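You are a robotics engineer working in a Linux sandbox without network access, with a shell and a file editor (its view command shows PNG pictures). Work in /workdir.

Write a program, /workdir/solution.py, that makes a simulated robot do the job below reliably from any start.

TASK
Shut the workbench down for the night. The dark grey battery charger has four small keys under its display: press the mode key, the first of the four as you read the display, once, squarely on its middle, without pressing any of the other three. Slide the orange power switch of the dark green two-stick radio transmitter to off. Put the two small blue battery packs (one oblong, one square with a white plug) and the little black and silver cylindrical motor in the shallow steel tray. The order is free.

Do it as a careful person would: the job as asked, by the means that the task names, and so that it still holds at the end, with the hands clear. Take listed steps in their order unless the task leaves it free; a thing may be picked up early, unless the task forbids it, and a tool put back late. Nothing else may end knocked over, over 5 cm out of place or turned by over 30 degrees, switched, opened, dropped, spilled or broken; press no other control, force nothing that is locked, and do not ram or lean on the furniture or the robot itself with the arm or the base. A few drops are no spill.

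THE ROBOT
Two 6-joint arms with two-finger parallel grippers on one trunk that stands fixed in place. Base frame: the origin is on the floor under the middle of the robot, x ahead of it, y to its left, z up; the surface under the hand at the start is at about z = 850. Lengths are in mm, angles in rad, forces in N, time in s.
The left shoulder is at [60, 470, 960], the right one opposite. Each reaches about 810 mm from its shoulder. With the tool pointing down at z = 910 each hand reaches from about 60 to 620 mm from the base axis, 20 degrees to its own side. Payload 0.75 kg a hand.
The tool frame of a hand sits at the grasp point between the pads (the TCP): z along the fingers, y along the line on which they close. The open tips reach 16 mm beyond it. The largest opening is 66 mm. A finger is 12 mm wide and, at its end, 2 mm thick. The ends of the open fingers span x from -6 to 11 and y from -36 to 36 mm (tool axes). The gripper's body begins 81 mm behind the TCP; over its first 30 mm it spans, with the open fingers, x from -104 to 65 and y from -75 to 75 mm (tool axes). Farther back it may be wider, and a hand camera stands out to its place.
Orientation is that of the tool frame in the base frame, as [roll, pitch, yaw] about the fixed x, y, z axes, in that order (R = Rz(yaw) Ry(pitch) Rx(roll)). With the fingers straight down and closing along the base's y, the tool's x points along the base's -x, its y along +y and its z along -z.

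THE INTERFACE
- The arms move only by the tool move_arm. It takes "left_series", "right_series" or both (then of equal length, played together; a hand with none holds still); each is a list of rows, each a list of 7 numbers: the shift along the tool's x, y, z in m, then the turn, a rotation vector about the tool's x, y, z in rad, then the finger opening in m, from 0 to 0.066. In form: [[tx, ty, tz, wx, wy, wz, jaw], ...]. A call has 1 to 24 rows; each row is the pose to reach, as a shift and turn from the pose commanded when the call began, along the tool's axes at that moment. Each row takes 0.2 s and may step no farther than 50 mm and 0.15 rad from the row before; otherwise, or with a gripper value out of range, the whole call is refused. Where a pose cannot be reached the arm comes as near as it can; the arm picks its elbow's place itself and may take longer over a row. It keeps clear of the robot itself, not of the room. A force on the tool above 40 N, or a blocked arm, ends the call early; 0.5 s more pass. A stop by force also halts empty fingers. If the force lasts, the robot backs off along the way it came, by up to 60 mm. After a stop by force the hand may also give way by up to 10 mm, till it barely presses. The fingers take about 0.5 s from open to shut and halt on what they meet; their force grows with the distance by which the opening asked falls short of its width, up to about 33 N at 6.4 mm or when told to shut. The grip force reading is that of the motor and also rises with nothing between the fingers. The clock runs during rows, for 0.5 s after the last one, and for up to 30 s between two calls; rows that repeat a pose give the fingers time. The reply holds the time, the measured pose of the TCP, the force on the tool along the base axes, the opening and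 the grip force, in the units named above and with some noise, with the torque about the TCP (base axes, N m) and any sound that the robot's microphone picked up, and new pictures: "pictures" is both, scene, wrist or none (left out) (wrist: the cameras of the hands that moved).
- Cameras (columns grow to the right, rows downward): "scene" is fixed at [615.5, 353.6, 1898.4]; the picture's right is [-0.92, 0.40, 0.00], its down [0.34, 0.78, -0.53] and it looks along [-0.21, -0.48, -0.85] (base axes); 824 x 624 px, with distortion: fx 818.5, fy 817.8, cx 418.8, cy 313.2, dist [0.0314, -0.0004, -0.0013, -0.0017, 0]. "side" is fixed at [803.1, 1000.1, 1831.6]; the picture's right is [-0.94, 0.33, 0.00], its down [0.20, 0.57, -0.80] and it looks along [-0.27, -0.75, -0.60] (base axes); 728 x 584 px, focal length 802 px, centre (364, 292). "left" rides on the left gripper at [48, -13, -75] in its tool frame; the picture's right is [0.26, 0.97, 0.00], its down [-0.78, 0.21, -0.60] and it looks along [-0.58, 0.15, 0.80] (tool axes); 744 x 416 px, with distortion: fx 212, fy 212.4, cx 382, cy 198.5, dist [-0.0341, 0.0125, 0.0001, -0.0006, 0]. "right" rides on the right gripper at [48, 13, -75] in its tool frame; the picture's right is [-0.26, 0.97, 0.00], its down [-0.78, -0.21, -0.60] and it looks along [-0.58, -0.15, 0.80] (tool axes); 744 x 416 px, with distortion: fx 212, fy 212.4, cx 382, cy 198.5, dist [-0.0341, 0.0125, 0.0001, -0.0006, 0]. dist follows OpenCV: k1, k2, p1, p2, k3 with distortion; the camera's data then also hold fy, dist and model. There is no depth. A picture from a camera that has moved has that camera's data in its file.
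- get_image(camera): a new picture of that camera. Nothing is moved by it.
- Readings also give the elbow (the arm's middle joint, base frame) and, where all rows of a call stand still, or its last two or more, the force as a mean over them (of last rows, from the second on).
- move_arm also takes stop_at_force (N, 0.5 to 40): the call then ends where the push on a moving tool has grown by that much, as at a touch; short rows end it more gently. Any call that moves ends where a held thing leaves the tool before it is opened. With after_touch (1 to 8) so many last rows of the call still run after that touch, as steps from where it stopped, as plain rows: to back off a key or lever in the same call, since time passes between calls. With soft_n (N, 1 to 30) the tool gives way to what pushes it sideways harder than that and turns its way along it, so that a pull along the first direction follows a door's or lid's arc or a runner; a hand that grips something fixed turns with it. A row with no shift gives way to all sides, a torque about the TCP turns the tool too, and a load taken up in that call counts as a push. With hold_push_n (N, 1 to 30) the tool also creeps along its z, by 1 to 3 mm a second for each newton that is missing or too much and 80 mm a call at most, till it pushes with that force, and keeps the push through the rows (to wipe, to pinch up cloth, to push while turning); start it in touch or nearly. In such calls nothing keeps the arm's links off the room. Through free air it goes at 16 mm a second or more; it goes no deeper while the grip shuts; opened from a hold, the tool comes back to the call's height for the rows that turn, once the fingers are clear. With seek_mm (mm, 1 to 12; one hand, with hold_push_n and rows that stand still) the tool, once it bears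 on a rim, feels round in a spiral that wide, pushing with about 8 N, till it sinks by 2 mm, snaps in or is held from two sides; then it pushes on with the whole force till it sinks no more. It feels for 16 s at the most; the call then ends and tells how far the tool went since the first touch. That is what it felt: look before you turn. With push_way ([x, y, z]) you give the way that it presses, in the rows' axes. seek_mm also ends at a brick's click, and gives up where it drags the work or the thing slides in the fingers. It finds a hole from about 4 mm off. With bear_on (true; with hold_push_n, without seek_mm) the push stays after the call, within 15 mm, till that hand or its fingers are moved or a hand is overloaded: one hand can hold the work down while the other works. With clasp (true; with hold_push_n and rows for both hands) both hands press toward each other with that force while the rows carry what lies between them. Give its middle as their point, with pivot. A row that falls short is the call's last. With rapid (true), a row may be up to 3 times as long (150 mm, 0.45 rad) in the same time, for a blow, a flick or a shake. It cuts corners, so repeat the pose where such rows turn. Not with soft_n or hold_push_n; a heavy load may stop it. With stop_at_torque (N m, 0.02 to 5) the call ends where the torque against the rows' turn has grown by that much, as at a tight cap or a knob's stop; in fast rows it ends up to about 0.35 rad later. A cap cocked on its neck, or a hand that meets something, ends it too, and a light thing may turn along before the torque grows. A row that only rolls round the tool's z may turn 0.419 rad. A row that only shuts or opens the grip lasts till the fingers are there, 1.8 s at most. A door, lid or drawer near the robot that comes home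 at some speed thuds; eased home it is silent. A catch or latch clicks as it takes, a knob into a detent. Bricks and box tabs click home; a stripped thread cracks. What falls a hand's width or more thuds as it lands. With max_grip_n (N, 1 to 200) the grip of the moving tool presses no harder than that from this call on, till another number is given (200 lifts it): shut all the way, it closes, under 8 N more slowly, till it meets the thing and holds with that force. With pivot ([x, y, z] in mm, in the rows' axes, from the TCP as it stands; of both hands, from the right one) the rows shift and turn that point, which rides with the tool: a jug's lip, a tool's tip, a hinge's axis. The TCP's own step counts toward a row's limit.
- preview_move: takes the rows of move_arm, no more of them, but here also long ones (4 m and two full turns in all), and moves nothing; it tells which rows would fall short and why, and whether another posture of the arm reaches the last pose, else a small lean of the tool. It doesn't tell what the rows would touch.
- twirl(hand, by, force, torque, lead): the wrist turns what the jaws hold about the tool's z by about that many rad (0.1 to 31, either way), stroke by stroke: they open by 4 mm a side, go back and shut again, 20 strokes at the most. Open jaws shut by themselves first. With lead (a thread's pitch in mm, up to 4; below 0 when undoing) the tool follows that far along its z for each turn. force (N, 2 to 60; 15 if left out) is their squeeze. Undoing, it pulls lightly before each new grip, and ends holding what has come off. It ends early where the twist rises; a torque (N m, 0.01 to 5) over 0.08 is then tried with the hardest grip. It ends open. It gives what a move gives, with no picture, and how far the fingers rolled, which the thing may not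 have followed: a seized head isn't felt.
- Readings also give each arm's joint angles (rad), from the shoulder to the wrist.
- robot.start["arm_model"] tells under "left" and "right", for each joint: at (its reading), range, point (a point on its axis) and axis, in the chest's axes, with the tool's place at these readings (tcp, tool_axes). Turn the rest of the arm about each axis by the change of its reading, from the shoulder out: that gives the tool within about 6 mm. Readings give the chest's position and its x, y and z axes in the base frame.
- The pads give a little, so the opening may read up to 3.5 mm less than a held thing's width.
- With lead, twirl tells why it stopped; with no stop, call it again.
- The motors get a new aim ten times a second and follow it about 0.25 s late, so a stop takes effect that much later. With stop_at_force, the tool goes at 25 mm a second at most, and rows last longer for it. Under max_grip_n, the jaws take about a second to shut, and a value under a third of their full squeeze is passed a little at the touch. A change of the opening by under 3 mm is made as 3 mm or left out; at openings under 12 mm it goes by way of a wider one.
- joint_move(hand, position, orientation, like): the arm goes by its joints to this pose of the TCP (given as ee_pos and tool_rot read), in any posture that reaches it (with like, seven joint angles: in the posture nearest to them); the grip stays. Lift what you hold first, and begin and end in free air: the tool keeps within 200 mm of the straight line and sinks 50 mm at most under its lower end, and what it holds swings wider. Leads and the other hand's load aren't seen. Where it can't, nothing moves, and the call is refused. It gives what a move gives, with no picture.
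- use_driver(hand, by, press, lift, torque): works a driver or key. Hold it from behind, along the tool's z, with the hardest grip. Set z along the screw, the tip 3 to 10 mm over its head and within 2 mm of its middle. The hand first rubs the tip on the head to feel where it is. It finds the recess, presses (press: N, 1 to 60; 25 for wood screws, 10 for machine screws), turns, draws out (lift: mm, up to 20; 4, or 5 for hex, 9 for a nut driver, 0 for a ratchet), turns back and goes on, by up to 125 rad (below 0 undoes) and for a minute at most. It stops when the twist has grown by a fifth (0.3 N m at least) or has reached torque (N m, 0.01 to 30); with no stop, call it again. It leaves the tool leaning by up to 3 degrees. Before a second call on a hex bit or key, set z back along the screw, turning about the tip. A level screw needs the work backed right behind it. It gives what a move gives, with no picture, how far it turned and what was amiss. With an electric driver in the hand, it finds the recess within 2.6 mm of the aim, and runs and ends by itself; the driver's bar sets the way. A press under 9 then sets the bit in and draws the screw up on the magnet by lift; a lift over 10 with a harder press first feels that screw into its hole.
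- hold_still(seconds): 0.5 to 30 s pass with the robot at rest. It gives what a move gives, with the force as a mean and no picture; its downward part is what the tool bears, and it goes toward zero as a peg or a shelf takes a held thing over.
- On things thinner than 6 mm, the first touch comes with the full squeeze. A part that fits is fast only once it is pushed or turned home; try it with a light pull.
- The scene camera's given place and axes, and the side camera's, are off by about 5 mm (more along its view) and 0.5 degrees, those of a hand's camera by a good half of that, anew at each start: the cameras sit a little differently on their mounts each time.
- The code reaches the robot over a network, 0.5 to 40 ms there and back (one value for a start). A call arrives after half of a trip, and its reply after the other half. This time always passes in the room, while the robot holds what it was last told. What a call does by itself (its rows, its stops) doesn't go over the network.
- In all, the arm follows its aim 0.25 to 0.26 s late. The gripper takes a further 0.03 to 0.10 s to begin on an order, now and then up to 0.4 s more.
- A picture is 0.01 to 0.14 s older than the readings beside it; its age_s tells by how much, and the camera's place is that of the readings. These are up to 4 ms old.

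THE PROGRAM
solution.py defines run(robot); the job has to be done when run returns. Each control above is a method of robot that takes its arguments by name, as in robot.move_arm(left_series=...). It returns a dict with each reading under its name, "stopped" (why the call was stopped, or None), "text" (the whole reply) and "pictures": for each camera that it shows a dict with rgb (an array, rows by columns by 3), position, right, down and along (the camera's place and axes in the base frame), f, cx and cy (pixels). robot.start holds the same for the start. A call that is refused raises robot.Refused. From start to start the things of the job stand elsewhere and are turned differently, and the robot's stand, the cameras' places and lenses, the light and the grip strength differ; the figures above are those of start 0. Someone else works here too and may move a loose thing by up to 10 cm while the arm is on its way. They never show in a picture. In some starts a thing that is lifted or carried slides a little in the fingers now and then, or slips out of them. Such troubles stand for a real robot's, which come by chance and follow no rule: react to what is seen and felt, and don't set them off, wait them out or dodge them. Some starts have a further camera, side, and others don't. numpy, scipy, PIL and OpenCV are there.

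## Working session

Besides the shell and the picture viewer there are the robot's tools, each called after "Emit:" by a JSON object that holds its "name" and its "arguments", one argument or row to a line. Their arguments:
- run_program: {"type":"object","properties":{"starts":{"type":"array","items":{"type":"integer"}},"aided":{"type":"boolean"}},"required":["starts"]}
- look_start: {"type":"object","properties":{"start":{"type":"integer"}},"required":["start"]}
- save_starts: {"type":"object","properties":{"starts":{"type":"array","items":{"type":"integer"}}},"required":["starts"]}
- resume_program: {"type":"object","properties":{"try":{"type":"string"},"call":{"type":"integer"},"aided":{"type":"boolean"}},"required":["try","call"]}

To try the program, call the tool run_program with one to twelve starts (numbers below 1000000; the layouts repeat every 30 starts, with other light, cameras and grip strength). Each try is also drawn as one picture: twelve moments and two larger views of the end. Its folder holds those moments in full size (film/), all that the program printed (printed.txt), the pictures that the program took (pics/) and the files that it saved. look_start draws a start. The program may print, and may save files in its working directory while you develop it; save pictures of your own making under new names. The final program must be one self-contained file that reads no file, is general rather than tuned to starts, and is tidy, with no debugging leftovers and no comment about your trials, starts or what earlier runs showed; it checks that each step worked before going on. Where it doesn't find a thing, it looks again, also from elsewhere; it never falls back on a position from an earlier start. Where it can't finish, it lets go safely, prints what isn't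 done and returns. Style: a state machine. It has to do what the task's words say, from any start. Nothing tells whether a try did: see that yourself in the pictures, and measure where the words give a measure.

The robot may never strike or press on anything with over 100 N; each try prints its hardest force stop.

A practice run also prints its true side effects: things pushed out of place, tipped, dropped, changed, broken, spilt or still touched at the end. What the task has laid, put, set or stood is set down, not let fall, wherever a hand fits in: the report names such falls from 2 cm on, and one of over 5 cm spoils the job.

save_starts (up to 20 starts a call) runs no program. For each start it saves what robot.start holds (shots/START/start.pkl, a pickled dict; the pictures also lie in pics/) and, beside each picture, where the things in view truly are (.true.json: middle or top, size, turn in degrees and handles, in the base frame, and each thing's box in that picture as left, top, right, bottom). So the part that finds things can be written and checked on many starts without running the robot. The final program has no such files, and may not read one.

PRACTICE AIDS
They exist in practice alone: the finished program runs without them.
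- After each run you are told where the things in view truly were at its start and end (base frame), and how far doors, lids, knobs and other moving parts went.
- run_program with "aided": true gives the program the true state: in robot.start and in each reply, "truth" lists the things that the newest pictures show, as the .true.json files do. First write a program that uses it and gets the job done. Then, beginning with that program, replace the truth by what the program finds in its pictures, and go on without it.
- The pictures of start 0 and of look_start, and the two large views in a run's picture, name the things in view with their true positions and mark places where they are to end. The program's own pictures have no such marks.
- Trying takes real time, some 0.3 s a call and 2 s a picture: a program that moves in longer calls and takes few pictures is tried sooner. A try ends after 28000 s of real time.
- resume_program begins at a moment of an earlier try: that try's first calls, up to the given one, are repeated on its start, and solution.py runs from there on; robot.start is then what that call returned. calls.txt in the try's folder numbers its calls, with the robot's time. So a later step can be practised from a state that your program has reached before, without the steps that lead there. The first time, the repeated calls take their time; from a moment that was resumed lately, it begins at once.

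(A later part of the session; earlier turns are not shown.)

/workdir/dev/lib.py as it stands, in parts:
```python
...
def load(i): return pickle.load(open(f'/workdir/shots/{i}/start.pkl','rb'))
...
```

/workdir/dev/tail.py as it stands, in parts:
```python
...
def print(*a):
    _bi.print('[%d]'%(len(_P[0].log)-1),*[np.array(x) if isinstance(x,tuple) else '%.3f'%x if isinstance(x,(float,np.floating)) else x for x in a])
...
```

Emit:
{"name": "run_program", "arguments": {
  "starts": [12001,12008,12013,12020,12023,12029]
}}

```text
start 12001: the program ran to its end; ended at 350 s after 114 calls; force stops 0; side effects: none; picture: runs/082_start12001/film.png
truly, at the start (base frame, mm): charger mode key middle [759.0, -312.0, 883.0], slid to -0.0 (shut 0.0, open 1.0); radio power switch middle [459.0, 130.0, 892.0], slid to 10.0 (shut 0.0, open 10.0); flat battery pack middle [398.0, -284.0, 856.0], turned -26.0 degrees; steel parts tray top [473.0, -100.0, 852.0], turned -90.0 degrees; small battery pack middle [291.0, -55.0, 855.0], turned -168.0 degrees; brushless motor middle [437.0, -210.0, 858.0], turned -122.0 degrees; charger minus key middle [761.0, -330.0, 883.0], slid to -0.0 (shut 0.0, open 1.0); charger plus key middle [764.0, -348.0, 883.0], slid to -0.0 (shut 0.0, open 1.0); charger start key middle [766.0, -365.0, 883.0], slid to -0.0 (shut 0.0, open 1.0); steering stick middle [487.0, 84.0, 913.0], turned to 0.0 degrees (shut 0.0, open 25.0); throttle stick middle [487.0, 176.0, 913.0], turned to -0.0 degrees (shut 0.0, open 25.0); radio transmitter middle [487.0, 130.0, 869.0], turned -90.0 degrees; steel parts tray middle [473.0, -100.0, 860.0], turned -90.0 degrees; front right wheel middle [581.0, -380.0, 966.0], turned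 to -0.0 degrees (shut 0.0, open 360.0); cream pack balance plug middle [656.0, -376.0, 988.0], turned -35.0 degrees; battery strap middle [675.0, -368.0, 1003.0], turned to 180.0 degrees (shut 0.0, open 180.0)
truly, at the end (base frame, mm): charger mode key middle [759.0, -312.0, 883.0], slid to -0.0 (shut 0.0, open 1.0); radio power switch middle [446.0, 130.0, 892.0], slid to -0.0 (shut 0.0, open 10.0); flat battery pack middle [462.0, -127.0, 858.0], turned 50.0 degrees; steel parts tray top [473.0, -100.0, 852.0], turned -90.0 degrees; small battery pack middle [467.0, -69.0, 857.0], turned -168.0 degrees; brushless motor middle [486.0, -100.0, 860.0], turned -61.0 degrees; charger minus key middle [761.0, -330.0, 883.0], slid to -0.0 (shut 0.0, open 1.0); front left wheel middle [581.0, -482.0, 938.0], turned to -0.0 degrees (shut 0.0, open 360.0); front right wheel middle [581.0, -380.0, 966.0], turned to -0.0 degrees (shut 0.0, open 360.0); charge lead socket middle [594.0, -584.0, 857.0], turned 49.0 degrees; motor lead middle [593.0, -537.0, 856.0], turned -90.0 degrees
truly, parts that move: charger mode key slides from 0 (shut) to 1 (open) mm: -0 at the start, -0 to 1.2 on the way, -0 at the end; radio power switch slides from 0 (shut) to 10 (open) mm: 10 at the start, -0 to 10 on the way, -0 at the end; charger minus key slides from 0 (shut) to 1 (open) mm: -0 at the start, -0 to -0 on the way, -0 at the end; charger plus key slides from 0 (shut) to 1 (open) mm: -0 at the start, -0 to -0 on the way, -0 at the end; charger start key slides from 0 (shut) to 1 (open) mm: -0 at the start, -0 to -0 on the way, -0 at the end; steering stick turns from 0 (shut) to 25 (open) degrees: 0 at the start, 0 to 0 on the way, 0 at the end; throttle stick turns from 0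 (shut) to 25 (open) degrees: -0 at the start, -0 to -0 on the way, -0 at the end; front right wheel turns from 0 (shut) to 360 (open) degrees: -0 at the start, -0 to -0 on the way, -0 at the end
The workbench is shut down.

start 12008: the program ran to its end; ended at 359 s after 114 calls; force stops 0; side effects: none; picture: runs/082_start12008/film.png
truly, at the start (base frame, mm): charger mode key middle [758.0, -212.0, 883.0], slid to -0.0 (shut 0.0, open 1.0); radio power switch middle [406.0, 134.0, 892.0], slid to 10.0 (shut 0.0, open 10.0); flat battery pack middle [285.0, -158.0, 856.0], turned -100.0 degrees; steel parts tray top [420.0, -96.0, 852.0], turned -90.0 degrees; small battery pack middle [284.0, -25.0, 855.0], turned 4.0 degrees; brushless motor middle [280.0, -285.0, 858.0], turned -119.0 degrees; charger minus key middle [761.0, -230.0, 883.0], slid to -0.0 (shut 0.0, open 1.0); charger plus key middle [764.0, -248.0, 883.0], slid to -0.0 (shut 0.0, open 1.0); charger start key middle [766.0, -266.0, 883.0], slid to -0.0 (shut 0.0, open 1.0); steering stick middle [434.0, 88.0, 913.0], turned to 0.0 degrees (shut 0.0, open 25.0); throttle stick middle [434.0, 180.0, 913.0], turned to -0.0 degrees (shut 0.0, open 25.0); radio transmitter middle [434.0, 134.0, 869.0], turned -90.0 degrees; steel parts tray middle [420.0, -96.0, 860.0], turned -90.0 degrees; front right wheel middle [581.0, -280.0, 966.0], turned to -0.0 degrees (shut 0.0, open 360.0); right steering knuckle middle [581.0, -291.0, 963.0], turned to 0.0 degrees (shut 0.0, open 28.0); steering tie rod middle [566.0, -333.0, 957.0], turned to -0.0 degrees (shut 0.0, open 30.0)
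truly, at the end (base frame, mm): charger mode key middle [758.0, -212.0, 883.0], slid to -0.0 (shut 0.0, open 1.0); radio power switch middle [394.0, 134.0, 892.0], slid to -0.0 (shut 0.0, open 10.0); flat battery pack middle [419.0, -120.0, 858.0], turned -100.0 degrees; steel parts tray top [420.0, -96.0, 852.0], turned -90.0 degrees; small battery pack middle [409.0, -66.0, 857.0], turned 4.0 degrees; brushless motor middle [440.0, -90.0, 860.0], turned 70.0 degrees; charger minus key middle [761.0, -230.0, 883.0], slid to -0.0 (shut 0.0, open 1.0); charger plus key middle [764.0, -248.0, 883.0], slid to -0.0 (shut 0.0, open 1.0); charger start key middle [766.0, -266.0, 883.0], slid to -0.0 (shut 0.0, open 1.0); front left wheel middle [581.0, -382.0, 938.0], turned to -0.0 degrees (shut 0.0, open 360.0); steering tie rod middle [566.0, -333.0, 957.0], turned to -0.0 degrees (shut 0.0, open 30.0)
truly, parts that move: charger mode key slides from 0 (shut) to 1 (open) mm: -0 at the start, -0 to 1.2 on the way, -0 at the end; radio power switch slides from 0 (shut) to 10 (open) mm: 10 at the start, -0 to 10 on the way, -0 at the end; charger minus key slides from 0 (shut) to 1 (open) mm: -0 at the start, -0 to -0 on the way, -0 at the end; charger plus key slides from 0 (shut) to 1 (open) mm: -0 at the start, -0 to -0 on the way, -0 at the end; charger start key slides from 0 (shut) to 1 (open) mm: -0 at the start, -0 to -0 on the way, -0 at the end; steering stick turns from 0 (shut) to 25 (open) degrees: 0 at the start, 0 to 0 on the way, 0 at the end; throttle stick turns from 0 (shut) to 25 (open) degrees: -0 at the start, -0 to -0 on the way, -0 at the end; front right wheel turns from 0 (shut) to 360 (open) degrees: -0 at the start, -0 to -0 on the way, -0 at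 the end
motor: it is no longer where it was
The workbench is shut down.

start 12013: the program ran to its end; ended at 343 s after 108 calls; force stops 0; side effects: none; picture: runs/082_start12013/film.png
truly, at the start (base frame, mm): charger mode key middle [759.0, -312.0, 883.0], slid to -0.0 (shut 0.0, open 1.0); radio power switch middle [406.0, 175.0, 892.0], slid to 10.0 (shut 0.0, open 10.0); flat battery pack middle [442.0, -162.0, 856.0], turned 166.0 degrees; steel parts tray top [420.0, -55.0, 852.0], turned -90.0 degrees; small battery pack middle [289.0, -124.0, 855.0], turned -180.0 degrees; brushless motor middle [399.0, -233.0, 858.0], turned 26.0 degrees; charger minus key middle [761.0, -330.0, 883.0], slid to -0.0 (shut 0.0, open 1.0); charger plus key middle [764.0, -348.0, 883.0], slid to -0.0 (shut 0.0, open 1.0); charger start key middle [766.0, -365.0, 883.0], slid to -0.0 (shut 0.0, open 1.0); steering stick middle [434.0, 129.0, 913.0], turned to 0.0 degrees (shut 0.0, open 25.0); throttle stick middle [434.0, 221.0, 913.0], turned to -0.0 degrees (shut 0.0, open 25.0); radio transmitter middle [434.0, 175.0, 869.0], turned -90.0 degrees; steel parts tray middle [420.0, -55.0, 860.0], turned -90.0 degrees; cleaning brush middle [580.0, 245.0, 867.0], turned -10.0 degrees; front left wheel middle [581.0, -482.0, 938.0], turned to -0.0 degrees (shut 0.0, open 360.0)
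truly, at the end (base frame, mm): charger mode key middle [759.0, -312.0, 883.0], slid to -0.0 (shut 0.0, open 1.0); radio power switch middle [394.0, 175.0, 892.0], slid to -0.0 (shut 0.0, open 10.0); flat battery pack middle [422.0, -85.0, 858.0], turned 91.0 degrees; steel parts tray top [420.0, -55.0, 852.0], turned -90.0 degrees; small battery pack middle [413.0, -24.0, 857.0], turned -165.0 degrees; brushless motor middle [403.0, -58.0, 860.0], turned 42.0 degrees; charger minus key middle [761.0, -330.0, 883.0], slid to -0.0 (shut 0.0, open 1.0); charger plus key middle [764.0, -348.0, 883.0], slid to -0.0 (shut 0.0, open 1.0); charger start key middle [766.0, -365.0, 883.0], slid to -0.0 (shut 0.0, open 1.0); front left wheel middle [581.0, -482.0, 938.0], turned to -0.0 degrees (shut 0.0, open 360.0); front right wheel middle [581.0, -380.0, 966.0], turned to -0.0 degrees (shut 0.0, open 360.0); charge lead socket middle [594.0, -584.0, 857.0], turned 49.0 degrees; motor lead middle [593.0, -537.0, 856.0], turned -90.0 degrees
truly, parts that move: charger mode key slides from 0 (shut) to 1 (open) mm: -0 at the start, -0 to 1.2 on the way, -0 at the end; radio power switch slides from 0 (shut) to 10 (open) mm: 10 at the start, -0 to 10 on the way, -0 at the end; charger minus key slides from 0 (shut) to 1 (open) mm: -0 at the start, -0 to -0 on the way, -0 at the end; charger plus key slides from 0 (shut) to 1 (open) mm: -0 at the start, -0 to -0 on the way, -0 at the end; charger start key slides from 0 (shut) to 1 (open) mm: -0 at the start, -0 to -0 on the way, -0 at the end; steering stick turns from 0 (shut) to 25 (open) degrees: 0 at the start, 0 to 0 on the way, 0 at the end; throttle stick turns from 0 (shut) to 25 (open) degrees: -0 at the start, -0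 to -0 on the way, -0 at the end; front left wheel turns from 0 (shut) to 360 (open) degrees: -0 at the start, -0 to -0 on the way, -0 at the end
The workbench is shut down.

start 12020: the program ran to its end; ended at 405 s after 134 calls; force stops 0; side effects: none; picture: runs/082_start12020/film.png
truly, at the start (base frame, mm): charger mode key middle [759.0, -262.0, 883.0], slid to -0.0 (shut 0.0, open 1.0); radio power switch middle [406.0, 223.0, 892.0], slid to 10.0 (shut 0.0, open 10.0); flat battery pack middle [261.0, -113.0, 856.0], turned -74.0 degrees; steel parts tray top [420.0, -7.0, 852.0], turned -90.0 degrees; small battery pack middle [289.0, 72.0, 855.0], turned -127.0 degrees; brushless motor middle [414.0, -180.0, 858.0], turned -9.0 degrees; charger minus key middle [761.0, -280.0, 883.0], slid to -0.0 (shut 0.0, open 1.0); charger plus key middle [764.0, -298.0, 883.0], slid to -0.0 (shut 0.0, open 1.0); charger start key middle [766.0, -315.0, 883.0], slid to -0.0 (shut 0.0, open 1.0); steering stick middle [434.0, 177.0, 913.0], turned to 0.0 degrees (shut 0.0, open 25.0); throttle stick middle [434.0, 269.0, 913.0], turned to -0.0 degrees (shut 0.0, open 25.0); radio transmitter middle [434.0, 223.0, 869.0], turned -90.0 degrees; steel parts tray middle [420.0, -7.0, 860.0], turned -90.0 degrees; front left wheel middle [581.0, -432.0, 938.0], turned to -0.0 degrees (shut 0.0, open 360.0); charge lead socket middle [594.0, -534.0, 857.0], turned 49.0 degrees; steering tie rod middle [566.0, -382.0, 957.0], turned to -0.0 degrees (shut 0.0, open 30.0)
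truly, at the end (base frame, mm): charger mode key middle [759.0, -262.0, 883.0], slid to -0.0 (shut 0.0, open 1.0); radio power switch middle [393.0, 223.0, 892.0], slid to -0.0 (shut 0.0, open 10.0); flat battery pack middle [421.0, -38.0, 858.0], turned -103.0 degrees; steel parts tray top [420.0, -7.0, 852.0], turned -90.0 degrees; small battery pack middle [414.0, 28.0, 857.0], turned -172.0 degrees; brushless motor middle [426.0, 1.0, 860.0], turned -46.0 degrees; charger minus key middle [761.0, -280.0, 883.0], slid to -0.0 (shut 0.0, open 1.0); charger plus key middle [764.0, -298.0, 883.0], slid to -0.0 (shut 0.0, open 1.0); charger start key middle [766.0, -315.0, 883.0], slid to -0.0 (shut 0.0, open 1.0); front left wheel middle [581.0, -432.0, 938.0], turned to -0.0 degrees (shut 0.0, open 360.0); steering tie rod middle [566.0, -382.0, 957.0], turned to -0.0 degrees (shut 0.0, open 30.0); throttle stick middle [432.0, 269.0, 913.0], turned to 0.0 degrees (shut 0.0, open 25.0); charge lead socket middle [594.0, -534.0, 857.0], turned 49.0 degrees; right steering knuckle middle [581.0, -340.0, 963.0], turned to 0.0 degrees (shut 0.0, open 28.0)
truly, parts that move: charger mode key slides from 0 (shut) to 1 (open) mm: -0 at the start, -0 to 1.2 on the way, -0 at the end; radio power switch slides from 0 (shut) to 10 (open) mm: 10 at the start, -0 to 10 on the way, -0 at the end; charger minus key slides from 0 (shut) to 1 (open) mm: -0 at the start, -0 to -0 on the way, -0 at the end; charger plus key slides from 0 (shut) to 1 (open) mm: -0 at the start, -0 to -0 on the way, -0 at the end; charger start key slides from 0 (shut) to 1 (open) mm: -0 at the start, -0 to -0 on the way, -0 at the end; steering stick turns from 0 (shut) to 25 (open) degrees: 0 at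 the start, 0 to 0 on the way, -0 at the end; throttle stick turns from 0 (shut) to 25 (open) degrees: -0 at the start, -0 to -0 on the way, 0 at the end; front left wheel turns from 0 (shut) to 360 (open) degrees: -0 at the start, -0 to -0 on the way, -0 at the end
The workbench is shut down.

start 12023: the program ran to its end; ended at 366 s after 120 calls; force stops 1, the hardest at 40 N; side effects: none; picture: runs/082_start12023/film.png
truly, at the start (base frame, mm): charger mode key middle [808.0, -312.0, 883.0], slid to -0.0 (shut 0.0, open 1.0); radio power switch middle [390.0, 130.0, 892.0], slid to 10.0 (shut 0.0, open 10.0); flat battery pack middle [301.0, -251.0, 856.0], turned 25.0 degrees; steel parts tray top [404.0, -100.0, 852.0], turned -90.0 degrees; small battery pack middle [320.0, -60.0, 855.0], turned 166.0 degrees; brushless motor middle [432.0, -285.0, 858.0], turned -80.0 degrees; charger minus key middle [811.0, -330.0, 883.0], slid to -0.0 (shut 0.0, open 1.0); charger plus key middle [814.0, -348.0, 883.0], slid to -0.0 (shut 0.0, open 1.0); charger start key middle [816.0, -366.0, 883.0], slid to -0.0 (shut 0.0, open 1.0); steering stick middle [418.0, 84.0, 913.0], turned to 0.0 degrees (shut 0.0, open 25.0); throttle stick middle [418.0, 176.0, 913.0], turned to -0.0 degrees (shut 0.0, open 25.0); radio transmitter middle [418.0, 130.0, 869.0], turned -90.0 degrees; steel parts tray middle [404.0, -100.0, 860.0], turned -90.0 degrees; cleaning brush middle [564.0, 200.0, 867.0], turned -10.0 degrees; front right wheel middle [631.0, -380.0, 966.0], turned to -0.0 degrees (shut 0.0, open 360.0); right steering knuckle middle [631.0, -391.0, 963.0], turned to 0.0 degrees (shut 0.0, open 28.0)
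truly, at the end (base frame, mm): charger mode key middle [808.0, -312.0, 883.0], slid to -0.0 (shut 0.0, open 1.0); radio power switch middle [376.0, 131.0, 892.0], slid to -0.0 (shut 0.0, open 10.0); flat battery pack middle [406.0, -130.0, 858.0], turned 91.0 degrees; steel parts tray top [404.0, -100.0, 852.0], turned -90.0 degrees; small battery pack middle [409.0, -69.0, 857.0], turned 167.0 degrees; brushless motor middle [387.0, -100.0, 860.0], turned -80.0 degrees; charger minus key middle [811.0, -330.0, 883.0], slid to -0.0 (shut 0.0, open 1.0); charger plus key middle [814.0, -348.0, 883.0], slid to -0.0 (shut 0.0, open 1.0); charger start key middle [816.0, -366.0, 883.0], slid to -0.0 (shut 0.0, open 1.0); steering tie rod middle [616.0, -433.0, 957.0], turned to -0.0 degrees (shut 0.0, open 30.0); front left wheel middle [631.0, -482.0, 938.0], turned to -0.0 degrees (shut 0.0, open 360.0); left steering knuckle middle [631.0, -472.0, 941.0], turned to 0.0 degrees (shut 0.0, open 28.0)
truly, parts that move: charger mode key slides from 0 (shut) to 1 (open) mm: -0 at the start, -0 to 1.2 on the way, -0 at the end; radio power switch slides from 0 (shut) to 10 (open) mm: 10 at the start, -0 to 10 on the way, -0 at the end; charger minus key slides from 0 (shut) to 1 (open) mm: -0 at the start, -0 to -0 on the way, -0 at the end; charger plus key slides from 0 (shut) to 1 (open) mm: -0 at the start, -0 to -0 on the way, -0 at the end; charger start key slides from 0 (shut) to 1 (open) mm: -0 at the start, -0 to -0 on the way, -0 at the end; steering stick turns from 0 (shut) to 25 (open) degrees: 0 at the start, 0 to 0.1 on the way, 0.1 at the end; throttle stick turns from 0 (shut) to 25 (open) degrees: -0 at the start, -0.1 to -0 on the way, -0.1 at the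 end; front right wheel turns from 0 (shut) to 360 (open) degrees: -0 at the start, -0 to -0 on the way, -0 at the end
square pack: stopped in row 1 (right hand): the force on the tool passed its limit at 40 N (the readings are from after the stop); the commanded pose is now the measured one
The workbench is shut down.

start 12029: the program ran to its end; ended at 354 s after 113 calls; force stops 0; side effects: none; picture: runs/082_start12029/film.png
truly, at the start (base frame, mm): charger mode key middle [758.0, -212.0, 883.0], slid to -0.0 (shut 0.0, open 1.0); radio power switch middle [406.0, 47.0, 892.0], slid to 10.0 (shut 0.0, open 10.0); flat battery pack middle [291.0, -100.0, 856.0], turned 66.0 degrees; steel parts tray top [420.0, -183.0, 852.0], turned -90.0 degrees; small battery pack middle [253.0, -220.0, 855.0], turned 172.0 degrees; brushless motor middle [519.0, -256.0, 858.0], turned 38.0 degrees; charger minus key middle [761.0, -230.0, 883.0], slid to -0.0 (shut 0.0, open 1.0); charger plus key middle [764.0, -248.0, 883.0], slid to -0.0 (shut 0.0, open 1.0); charger start key middle [766.0, -266.0, 883.0], slid to -0.0 (shut 0.0, open 1.0); steering tie rod middle [566.0, -333.0, 957.0], turned to -0.0 degrees (shut 0.0, open 30.0); front right wheel middle [581.0, -280.0, 966.0], turned to -0.0 degrees (shut 0.0, open 360.0); steel parts tray middle [420.0, -183.0, 860.0], turned -90.0 degrees; left steering knuckle middle [581.0, -372.0, 941.0], turned to 0.0 degrees (shut 0.0, open 28.0); front left wheel middle [581.0, -382.0, 938.0], turned to -0.0 degrees (shut 0.0, open 360.0); cream pack balance plug middle [656.0, -276.0, 988.0], turned -35.0 degrees; battery strap middle [675.0, -268.0, 1003.0], turned to 180.0 degrees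 (shut 0.0, open 180.0)
truly, at the end (base frame, mm): radio power switch middle [395.0, 47.0, 892.0], slid to -0.0 (shut 0.0, open 10.0); flat battery pack middle [409.0, -209.0, 858.0], turned 51.0 degrees; steel parts tray top [420.0, -183.0, 852.0], turned -90.0 degrees; small battery pack middle [427.0, -154.0, 857.0], turned 163.0 degrees; brushless motor middle [440.0, -189.0, 860.0], turned 39.0 degrees; front left wheel middle [581.0, -382.0, 938.0], turned to -0.0 degrees (shut 0.0, open 360.0); left steering knuckle middle [581.0, -372.0, 941.0], turned to 0.0 degrees (shut 0.0, open 28.0); steering tie rod middle [566.0, -333.0, 957.0], turned to -0.0 degrees (shut 0.0, open 30.0); charge lead socket middle [594.0, -484.0, 857.0], turned 49.0 degrees
truly, parts that move: charger mode key slides from 0 (shut) to 1 (open) mm: -0 at the start, -0 to 1.2 on the way, -0 at the end; radio power switch slides from 0 (shut) to 10 (open) mm: 10 at the start, -0 to 10 on the way, -0 at the end; charger minus key slides from 0 (shut) to 1 (open) mm: -0 at the start, -0 to -0 on the way, -0 at the end; charger plus key slides from 0 (shut) to 1 (open) mm: -0 at the start, -0 to -0 on the way, -0 at the end; charger start key slides from 0 (shut) to 1 (open) mm: -0 at the start, -0 to -0 on the way, -0 at the end; steering tie rod turns from 0 (shut) to 30 (open) degrees: -0 at the start, -0 to -0 on the way, -0 at the end; front right wheel turns from 0 (shut) to 360 (open) degrees: -0 at the start, -0 to -0 on the way, -0 at the end; left steering knuckle turns from 0 (shut) to 28 (open) degrees: 0 at the start, 0 to 0 on the way, 0 at the end
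oblong pack: it is no longer where it was
The workbench is shut down.
```

```bash
cd /workdir; md5sum solution.py; ls runs | tail -8; d=$(ls -d runs/082_start12023* ); echo $d; ls $d; cat $d/printed.txt | head -60; grep -n -i "stop" $d/calls.txt | head
```

```text
0c699b6ddfbf28645ccbf4d6fea3d89a  solution.py
081_start9026
081_start9027
082_start12001
082_start12008
082_start12013
082_start12020
082_start12023
082_start12029
runs/082_start12023
calls.txt
film
film.png
pics
printed.txt
solution.py
square pack: stopped in row 1 (right hand): the force on the tool passed its limit at 40 N (the readings are from after the stop); the commanded pose is now the measured one
The workbench is shut down.
```

```bash
cd /workdir; d=runs/082_start12023; wc -l $d/calls.txt; cut -c1-260 $d/calls.txt | head -110; ls $d/pics | head -80; ls $d/film
```

```text
120 runs/082_start12023/calls.txt
1 0.8 s joint_move
2 1.6 s joint_move
3 5.2 s move_arm
4 8.6 s move_arm
5 11.3 s move_arm
6 13.5 s move_arm
7 15.9 s move_arm
8 18.9 s move_arm
9 21.3 s move_arm
10 23.8 s move_arm
11 26.7 s move_arm
12 29.0 s move_arm
13 32.4 s move_arm
14 37.3 s move_arm
15 41.1 s move_arm
16 45.1 s move_arm
17 50.7 s move_arm
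18 52.4 s move_arm
19 55.2 s move_arm
20 58.2 s move_arm
21 61.3 s move_arm
22 63.6 s move_arm
23 66.2 s move_arm
24 69.1 s move_arm
25 71.2 s move_arm
26 74.6 s move_arm
27 79.3 s move_arm
28 83.2 s move_arm
29 87.4 s move_arm
30 117.6 s move_arm
31 120.5 s move_arm
32 124.9 s move_arm
33 126.7 s move_arm
34 128.6 s move_arm
35 130.2 s move_arm
36 130.9 s move_arm
37 131.7 s joint_move
38 133.8 s move_arm
39 136.3 s move_arm
40 138.5 s move_arm
41 141.7 s move_arm
42 143.5 s move_arm
43 145.5 s move_arm
44 147.0 s move_arm
45 149.1 s move_arm
46 152.6 s move_arm
47 154.3 s move_arm
48 155.6 s move_arm
49 156.9 s move_arm
50 158.9 s move_arm
51 160.4 s move_arm
52 162.6 s move_arm
53 165.1 s move_arm
54 167.5 s move_arm
55 170.9 s move_arm
56 172.7 s move_arm
57 174.2 s move_arm
58 175.5 s move_arm
59 177.2 s move_arm
60 178.8 s move_arm
61 180.7 s move_arm
62 183.1 s move_arm
63 184.8 s move_arm
64 186.7 s move_arm
65 188.2 s move_arm
66 190.4 s move_arm
67 192.9 s move_arm
68 196.9 s move_arm
69 201.7 s move_arm
70 203.7 s move_arm
71 205.7 s move_arm
72 207.2 s move_arm
73 209.3 s move_arm
74 212.9 s move_arm
75 214.6 s move_arm
76 216.5 s move_arm
77 218.0 s move_arm
78 220.2 s move_arm
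79 222.7 s move_arm
80 226.5 s move_arm
81 229.1 s move_arm
82 232.2 s move_arm
83 238.4 s move_arm
84 240.9 s move_arm
85 247.0 s move_arm
86 250.1 s move_arm
87 256.1 s move_arm
88 259.0 s move_arm
89 261.6 s move_arm
90 263.4 s move_arm
91 264.7 s move_arm
92 266.1 s move_arm
93 267.6 s move_arm
94 268.9 s move_arm
95 270.3 s move_arm
96 271.8 s move_arm
97 273.4 s move_arm
98 275.5 s move_arm
99 277.7 s move_arm
100 279.4 s move_arm
101 283.4 s move_arm
102 298.7 s move_arm
103 303.8 s move_arm
104 311.8 s move_arm
105 317.3 s move_arm
106 318.2 s move_arm
107 321.6 s move_arm
108 325.5 s move_arm
109 327.7 s move_arm
110 332.4 s move_arm
000_left.json
000_left.png
000_right.json
000_right.png
000_scene.json
000_scene.png
000_side.json
000_side.png
008_left.json
008_left.png
009_left.json
009_left.png
013_left.json
013_left.png
017_left.json
017_left.png
019_left.json
019_left.png
020_left.json
020_left.png
022_left.json
022_left.png
026_right.json
026_right.png
027_right.json
027_right.png
032_right.json
032_right.png
036_right.json
036_right.png
038_right.json
038_right.png
039_right.json
039_right.png
041_right.json
041_right.png
042_right.json
042_right.png
044_right.json
044_right.png
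045_right.json
045_right.png
054_right.json
054_right.png
055_right.json
055_right.png
056_right.json
056_right.png
062_right.json
062_right.png
071_right.json
071_right.png
072_right.json
072_right.png
073_right.json
073_right.png
081_right.json
081_right.png
087_right.json
087_right.png
089_right.json
089_right.png
090_right.json
090_right.png
096_right.json
096_right.png
102_right.json
102_right.png
106_right.json
106_right.png
114_left.json
114_left.png
128_left.json
128_left.png
131_right.json
131_right.png
138_right.json
138_right.png
139_right.json
139_right.png
00_0s.png
01_19s.png
02_41s.png
03_64s.png
04_83s.png
05_132s.png
06_153s.png
07_183s.png
08_215s.png
09_256s.png
10_317s.png
11_366s.png
```

View /workdir/runs/082_start12023/film.png

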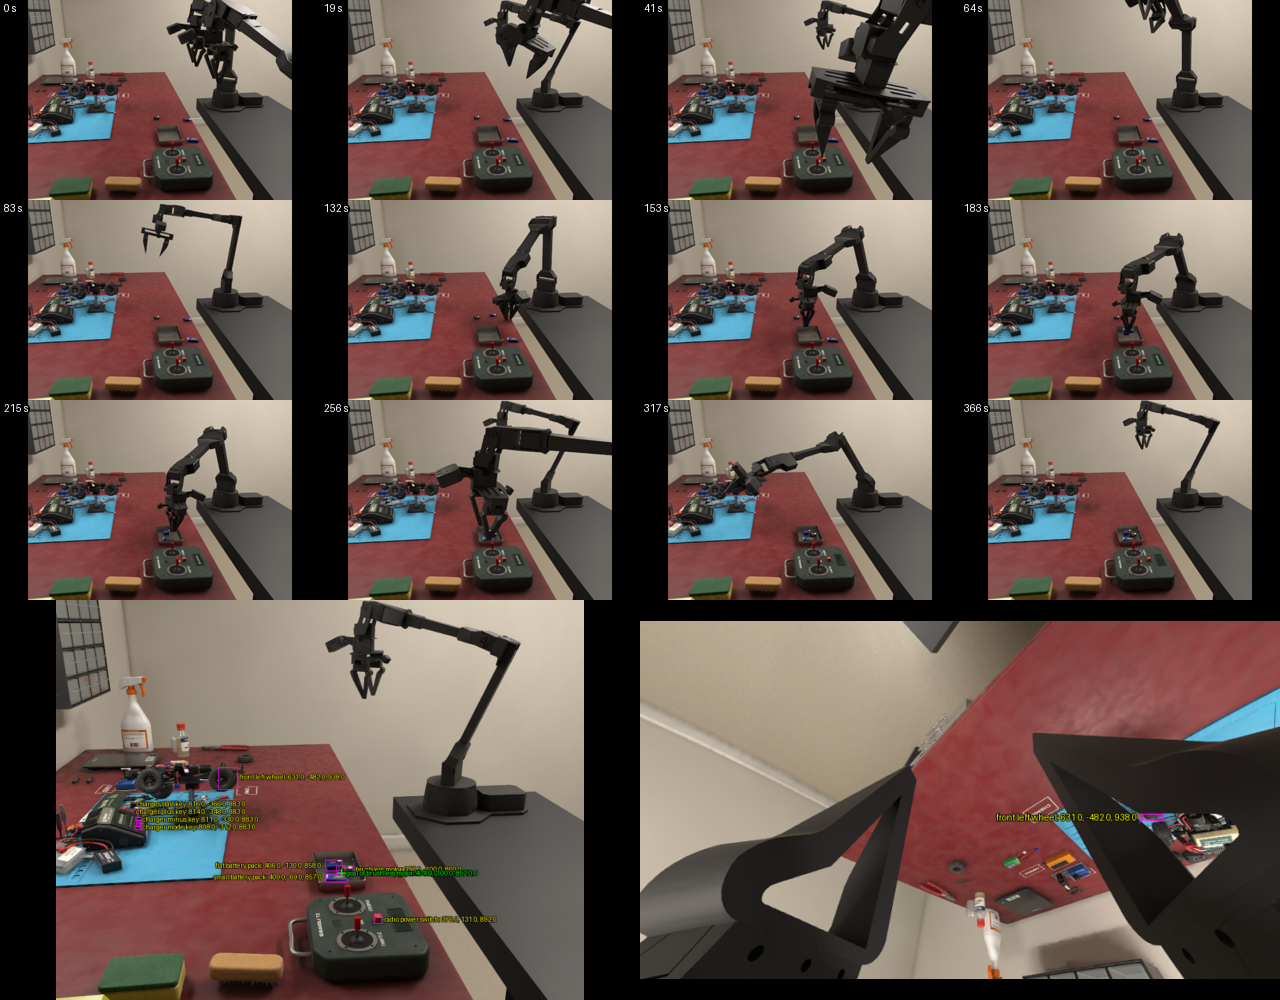

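```bash
cd /workdir; d=runs/082_start12023; for n in 038 039 041 042 044 045; do echo $n $(python3 -c "
import json;j=json.load(open('$d/pics/${n}_right.json'));print({k:j[k] for k in j if k in('position','along','t','age_s')})"); done
python3 - <<'E'
import cv2,numpy as np
d='/workdir/runs/082_start12023/'
ims=[cv2.imread(d+'pics/%s_right.png'%n) for n in('038','039','041','042','044','045')]
for im,n in zip(ims,('038','039','041','042','044','045')): cv2.putText(im,n,(10,25),0,0.8,(0,255,255),2)
g=np.vstack([np.hstack(ims[i:i+2]) for i in(0,2,4)])
cv2.imwrite('/tmp/stop12023.png',g)
E
grep -n "joint_move\|class Stopped\|Stopped" solution.py
```

```text
038 {'position': [291.7, -270.2, 1197.6], 'along': [0.8287, -0.1744, -0.5319], 'age_s': 0.027}
039 {'position': [399.9, -535.9, 1178.7], 'along': [0.3139, 0.7202, -0.6186], 'age_s': 0.053}
041 {'position': [552.7, -379.2, 1194.0], 'along': [0.0215, 0.5519, -0.8335], 'age_s': 0.055}
042 {'position': [398.0, -107.6, 1065.9], 'along': [-0.2384, -0.093, -0.9667], 'age_s': 0.023}
044 {'position': [292.2, -260.0, 1062.5], 'along': [-0.2695, -0.0322, -0.9624], 'age_s': 0.046}
045 {'position': [308.1, -304.4, 990.0], 'along': [-0.1142, 0.6339, -0.7649], 'age_s': 0.034}
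460:class Stopped(Trouble):
555:        self.take(self.robot.joint_move(hand=self.side, position=tcp.tolist(),
583:                raise Stopped(why)
1677:                with suppress(Stopped):
```

View /tmp/stop12023.png

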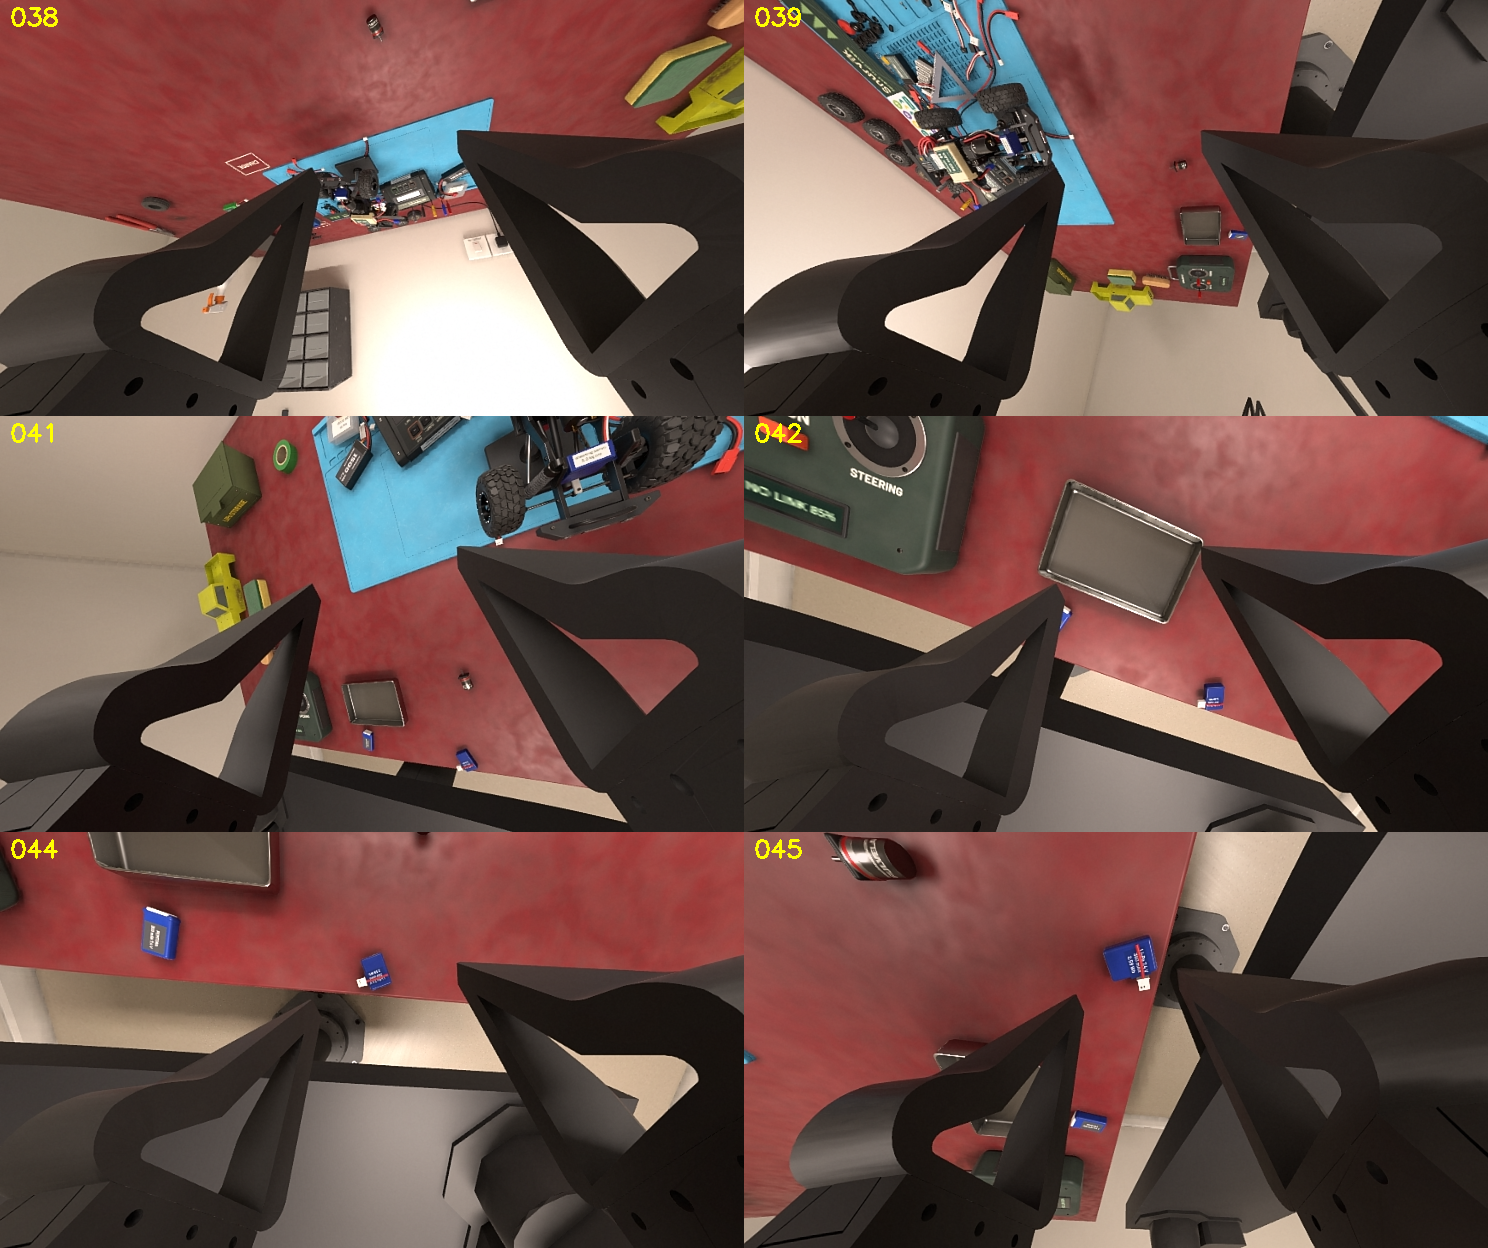

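View /workdir/runs/082_start12023/film/05_132s.png

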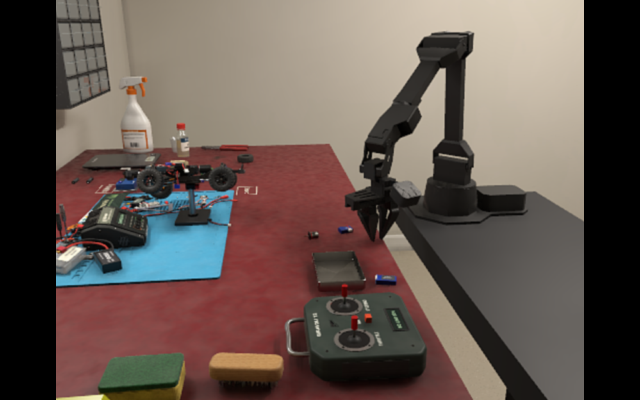

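```bash
cd /workdir; sed -n 455,700p solution.py
```

```text
# The robot leaves up to a millimetre of a move undone till the next one; a small roll to and fro makes it finish.
WIGGLE = np.array([0, 0, 0, 0, 0, 0.026])


class Stopped(Trouble):
    """The robot ended a move early."""


def crowding(gaps):
    """A cost that grows with every point that comes near something; about the worst shortfall from 25 mm."""
    return np.cbrt((short_of(25, gaps) ** 3).sum(-1))


class Friction:
    """Learns how far each joint comes to rest from its command, by posture and by the way it last turned."""

    SAG = np.array([0, 0.010, 0.005, 0, 0, 0])
    BAND = np.array([0.003, 0.018, 0.010, 0.004, 0.004, 0.005])

    def __init__(self):
        self.seen = []

    def note(self, q, way, lag):
        self.seen = self.seen[-79:] + [(q, way, lag)]

    def lag(self, q, way):
        """Reading less command, for rows of joint angles and of the ways (1 or -1) that the joints turn."""
        lag = self.SAG - self.BAND * way
        if not self.seen:
            return lag
        old_q, old_way, old_lag = map(np.array, zip(*self.seen))
        age = np.arange(len(old_q), 0, -1.0)
        all_q, all_way, all_age = np.r_[old_q, q], np.r_[old_way, way], np.r_[age, np.zeros(len(q))]
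        apart = (((all_q[:, None] - old_q) * [0.5, 1, 1, 1, 0.7, 0.4]) ** 2).sum(-1)
        alike = 1 + 0.5 * np.exp(-apart) + 0.08 * np.exp(-10 * apart - np.abs(all_age[:, None] - age) / 3)
        for j in range(6):
            used = np.flatnonzero(old_way[:, j])
            kernel = alike[:, used] * (1 + all_way[:, j, None] * old_way[used, j])
            surprise = old_lag[used, j] - self.SAG[j] + self.BAND[j] * old_way[used, j]
            lag[:, j] += kernel[len(old_q):] @ np.linalg.solve(kernel[used] + 0.05 * np.eye(len(used)), surprise)
        return lag


class Arm:
    """One arm, moved in calibrated joint angles with the joints' friction allowed for."""

    def __init__(self, robot, side, room):
        self.robot, self.side, self.room = robot, side, room
        self.chain = Chain(robot.start["arm_model"][side], np.round(robot.start["chest position"]))
        self.friction = Friction()
        self.error, self.way, self.clicks = np.zeros(12), np.zeros(6), 0
        self.take(robot.start)
        self.sent, self.jaw = self.read, self.opening
        R, tcp = self.chain.forward(self.read)
        camera = robot.start["pictures"][side]
        self.seat_axes = R.T @ squared_up([camera[k] for k in ("right", "down", "along")])
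        self.seat = R.T @ (np.array(camera["position"]) - tcp)

    def take(self, reply):
        self.reply, self.opening = reply, reply[self.side + "_opening"]
        self.clicks += str(reply.get("heard")).count("click")
        R = Rotation.from_euler("xyz", reply[self.side + "_tool_rot"]).as_matrix()
        self.read = self.chain.inverse(R, np.array(reply[self.side + "_ee_pos"]))

    @property
    def q(self):
        return self.read + self.error[:6]

    def point(self, on_tool):
        R, tcp = self.chain.forward(self.q)
        return tcp + R @ on_tool

    def camera_pose(self, angles, error):
        R, tcp = self.chain.forward(angles + error[:6])
        return R @ cv2.Rodrigues(error[6:9])[0] @ self.seat_axes, tcp + R @ (self.seat + error[9:])

    def posture(self, R, tcp):
        """Joint angles for poses of the tool; NaN where the arm would be strained."""
        q = self.chain.inverse(R, tcp)
        read = q - self.error[:6]
        good = ((read > self.chain.low + 0.07) & (read < self.chain.high - 0.07)).all(-1)
        good &= (read[..., 2] > 0.36) & (read[..., 2] < 2.5) & (np.abs(read[..., 3]) < 1.5) & (read[..., 4] > 0.22)
        return np.where(good[..., None], q, np.nan)

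    def gaps(self, q, points, ignore=None, floor=BENCH_Z):
        """How far the given points of the hand, and points of the forearm, are from the bench and what is on it."""
        elbow, wrist, R, tcp = self.chain.links(q)
        hand = points @ flipped(R) + tcp[..., None, :]
        forearm = elbow[..., None, :] + np.linspace(0, 1, 21)[:, None] * (wrist - elbow)[..., None, :]
        return np.concatenate([np.minimum(self.room.distance(hand, ignore), hand[..., 2] - floor),
                               self.room.distance(forearm) - 26], axis=-1)

    def clearance(self, q, points, ignore=None):
        return self.gaps(q, points, ignore).min(-1)

    def anchor(self):
        """Gives the arm an absolute command that holds it where it is, for the rows that follow to start from."""
        self.sent = self.read - self.friction.lag(self.q[None], np.zeros((1, 6)))[0] * [0, 1, 0, 0, 0, 0]
        R, tcp = self.chain.forward(self.sent)
        self.take(self.robot.joint_move(hand=self.side, position=tcp.tolist(),
                                        orientation=Rotation.from_matrix(R).as_euler("xyz").tolist(),
                                        like=list(map(float, self.reply[self.side + "_joint angles"]))))

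    def strides(self, path, pace):
        """The length of each step of a path, in rows."""
        R, tcp = self.chain.forward(path)
        turned = Rotation.from_matrix(flipped(R[:-1]) @ R[1:]).magnitude()
        return np.maximum(np.linalg.norm(np.diff(tcp, axis=0), axis=1) / pace, turned / 0.145)

    def send(self, commands, **options):
        """Plays commanded joint angles, one row each."""
        commands = np.vstack([self.sent, commands])
        pace = 140 if options.get("rapid") else 48
        while (long := np.flatnonzero(self.strides(commands, pace) > 1)).size:
            commands = np.insert(commands, long + 1, (commands[long] + commands[long + 1]) / 2, axis=0)
        pictures = options.pop("pictures", "none")
        for first in range(1, len(commands), 24):
            batch = commands[first:first + 24]
            (R0, tcp0), (R, tcp) = self.chain.forward(self.sent), self.chain.forward(batch)
            rows = np.c_[(tcp - tcp0) @ R0 / 1000, Rotation.from_matrix(R0.T @ R).as_rotvec(),
                         np.full(len(batch), min(self.jaw, OPEN) / 1000)]
            self.take(self.robot.move_arm(**{self.side + "_series": rows.tolist()}, **options,
                                          pictures=pictures if first + 24 >= len(commands) else "none"))
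            self.sent = batch[-1]
            if self.reply["stopped"]:
                why = self.reply["stopped"]
                self.anchor()
                raise Stopped(why)

    def commands(self, path, pace):
        """Rows for a close-spaced path of joint angles, at most pace mm apart, and the way each joint turns last."""
        path = np.vstack([self.q, path])
        length = np.r_[0, np.cumsum(self.strides(path, pace) + 1e-9)]
        speed = np.ones(int(length[-1] * 1.04) + 2)
        speed[0], speed[-1] = 0.6, 0.35
        marks = np.r_[0, np.cumsum(speed)] / speed.sum() * length[-1]
        rows = np.stack([np.interp(marks, length, joint) for joint in path.T], 1)
        way = np.zeros_like(rows)
        for k, step in enumerate(np.diff(rows, axis=0)):
            way[k + 1] = np.where(np.abs(step) > 1e-4, np.sign(step), way[k])
        way = way[1:] * (np.ptp(rows, axis=0) > 0.001)
        return np.where(way == 0, self.sent, rows[1:] - self.error[:6] - self.friction.lag(rows[1:], way)), way[-1]

    def follow(self, path, pace=40.0, free=True, **options):
        """Moves along a path; a move that ends in free air teaches the friction model."""
        commands, way = self.commands(path, pace)
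        self.way = np.where(way == 0, self.way, way)
        self.send(np.vstack([commands, commands[-1] + WIGGLE * free, commands[-1]]), **options)
        if free:
            self.friction.note(self.q, way, self.read - self.sent)

    def folding(self, q, points):
        """Postures by which a nearly stretched arm rises and then bends its elbow, if there is room for that.

        Shoulder and elbow always turn the same way: against each other, their friction would read as a large force.
        """
        bend = 0.9 - q[2]
        lifted = q - [0, 0.7 * bend + 0.08, 0.02, 0, 0, 0]
        corners = np.array([q, lifted, lifted + [0, 0.03, bend, 0, 0, 0]])
        gaps = self.clearance(np.linspace(corners[:-1], corners[1:], 20), points)
        return corners if bend > 0.1 and gaps.min() > min(gaps[0, 0] - 3, 15) else corners[:1]

    def travel(self, goal, **options):
        """Goes to a posture through free air."""
        if np.isnan(goal).any():
            raise Trouble("a pose is out of reach")
        points = hand_points(max(self.jaw, self.opening))
        for corner in self.folding(self.q, points)[1:]:
            self.swing(corner)
        *corners, folded = self.folding(goal, points)
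        path = self.route(folded, points)
        pace = 40 if self.clearance(path, points).min() > 20 else 20
        self.follow(path, pace, **({} if corners else options))
        for corner in corners[:0:-1]:
            self.swing(corner)
        if corners:
            self.swing(goal, **options)

    def swing(self, goal, **options):
        self.follow(np.linspace(self.q, goal, 12)[1:], 25, **options)

    def ease(self, goal, way, **options):
        """A swing in which shoulder and elbow both turn down (way 1) or both up (-1), if only a little."""
        goal = goal.copy()
        goal[1:3] += way * short_of(0.004, way * (goal - self.q)[1:3])
        self.swing(goal, **options)

    def route(self, goal, points):
        """The least crowded of some paths to a posture that rise and swing aside at either end."""
        def leg(start, end):
            steps = int(np.abs((end - start) * [1, 1, 0.7, 0.3, 0.3, 0.2]).max() / 0.015) + 2
            path = np.linspace(start, end, steps)[1:]
            return path, (crowding(self.gaps(path, points)) ** 3).sum() + 3 * len(path)

        detours = (0, 0), (0, 0.12), (0, 0.28), (0, 0.45), (0.1, 0.15), (-0.1, 0.15), (0.16, 0.3), (-0.16, 0.3)
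        detours = np.array([(aside, -up, 0, 0, 0, 0) for aside, up in detours])
        outs, ins = [leg(self.q, self.q + by) for by in detours], [leg(goal + by, goal) for by in detours]
        best, lowest = None, np.inf
        for a, b in sorted(np.ndindex(len(outs), len(ins)), key=lambda pair: outs[pair[0]][1] + ins[pair[1]][1]):
            if outs[a][1] + ins[b][1] < lowest:
                legs = outs[a], leg(self.q + detours[a], goal + detours[b]), ins[b]
                if (cost := sum(part[1] for part in legs)) < lowest:
                    best, lowest = np.vstack([part[0] for part in legs]), cost
        return best

    def straight(self, R, tcp):
        """The path on which the TCP goes straight to a place while the tool turns evenly to the given axes."""
        R0, start = self.chain.forward(self.q)
        share = np.linspace(0, 1, 25)[1:, None]
        axes = R0 @ Rotation.from_rotvec(share * Rotation.from_matrix(R0.T @ R).as_rotvec()).as_matrix()
        path = self.chain.inverse(axes, start + share * (tcp - start))
        if np.isnan(path).any() or np.abs(np.diff(path, axis=0)).max() > 0.5:
            raise Trouble("a straight move is out of reach")
        return path

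    def line(self, R, tcp, pace, **options):
        self.follow(self.straight(R, tcp), pace, **options)

    def home_in(self, R, tcp, tolerance, pace=10.0, tries=3, **options):
        """Goes straight to a pose, and corrects till the fingertips are within the tolerance."""
        for _ in range(tries):
            self.line(R, tcp, pace, **options)
            miss = np.linalg.norm(self.point(PAD) - tcp - R @ PAD)
            if miss < tolerance:
                break
        return miss

    def nudge(self, R, on_tool, place, **options):
        """A small step of a point of the tool to a place. It is exact, since none of the large joints turns back."""
        point, large = self.point(on_tool), np.arange(6) < 3
        twist = Rotation.from_matrix(R @ self.chain.forward(self.q)[0].T).as_rotvec()
        step = lsq_linear(np.c_[self.chain.levers(self.q, point), 30 * self.chain.joint_axes(self.q)[0]].T,
                          np.r_[place - point, 30 * twist], method="bvls",
                          bounds=(np.where(large & (self.way > 0), 0, -1), np.where(large & (self.way < 0), 0, 1))).x
        way = np.where(np.abs(step) > 0.002, np.sign(step), self.way)
        command = self.sent + step + 0.6 * Friction.BAND * (way - self.way)
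        self.way = way
        rows = np.linspace(self.sent, command, int(np.linalg.norm(place - point) / 6) + 2)[1:-1]
        self.send([*rows, command + WIGGLE, command - WIGGLE, command], **options)

    def sink(self, depth, pace):
        """Lowers the command straight down. The arm's softness makes a light push of what lies beyond a touch."""
        R, tcp = self.chain.forward(self.sent)
        commands = self.chain.inverse(R, tcp - np.linspace(0, depth, max(round(depth / pace), 1) + 1)[1:, None] * UP)
        if np.isnan(commands).any():
```

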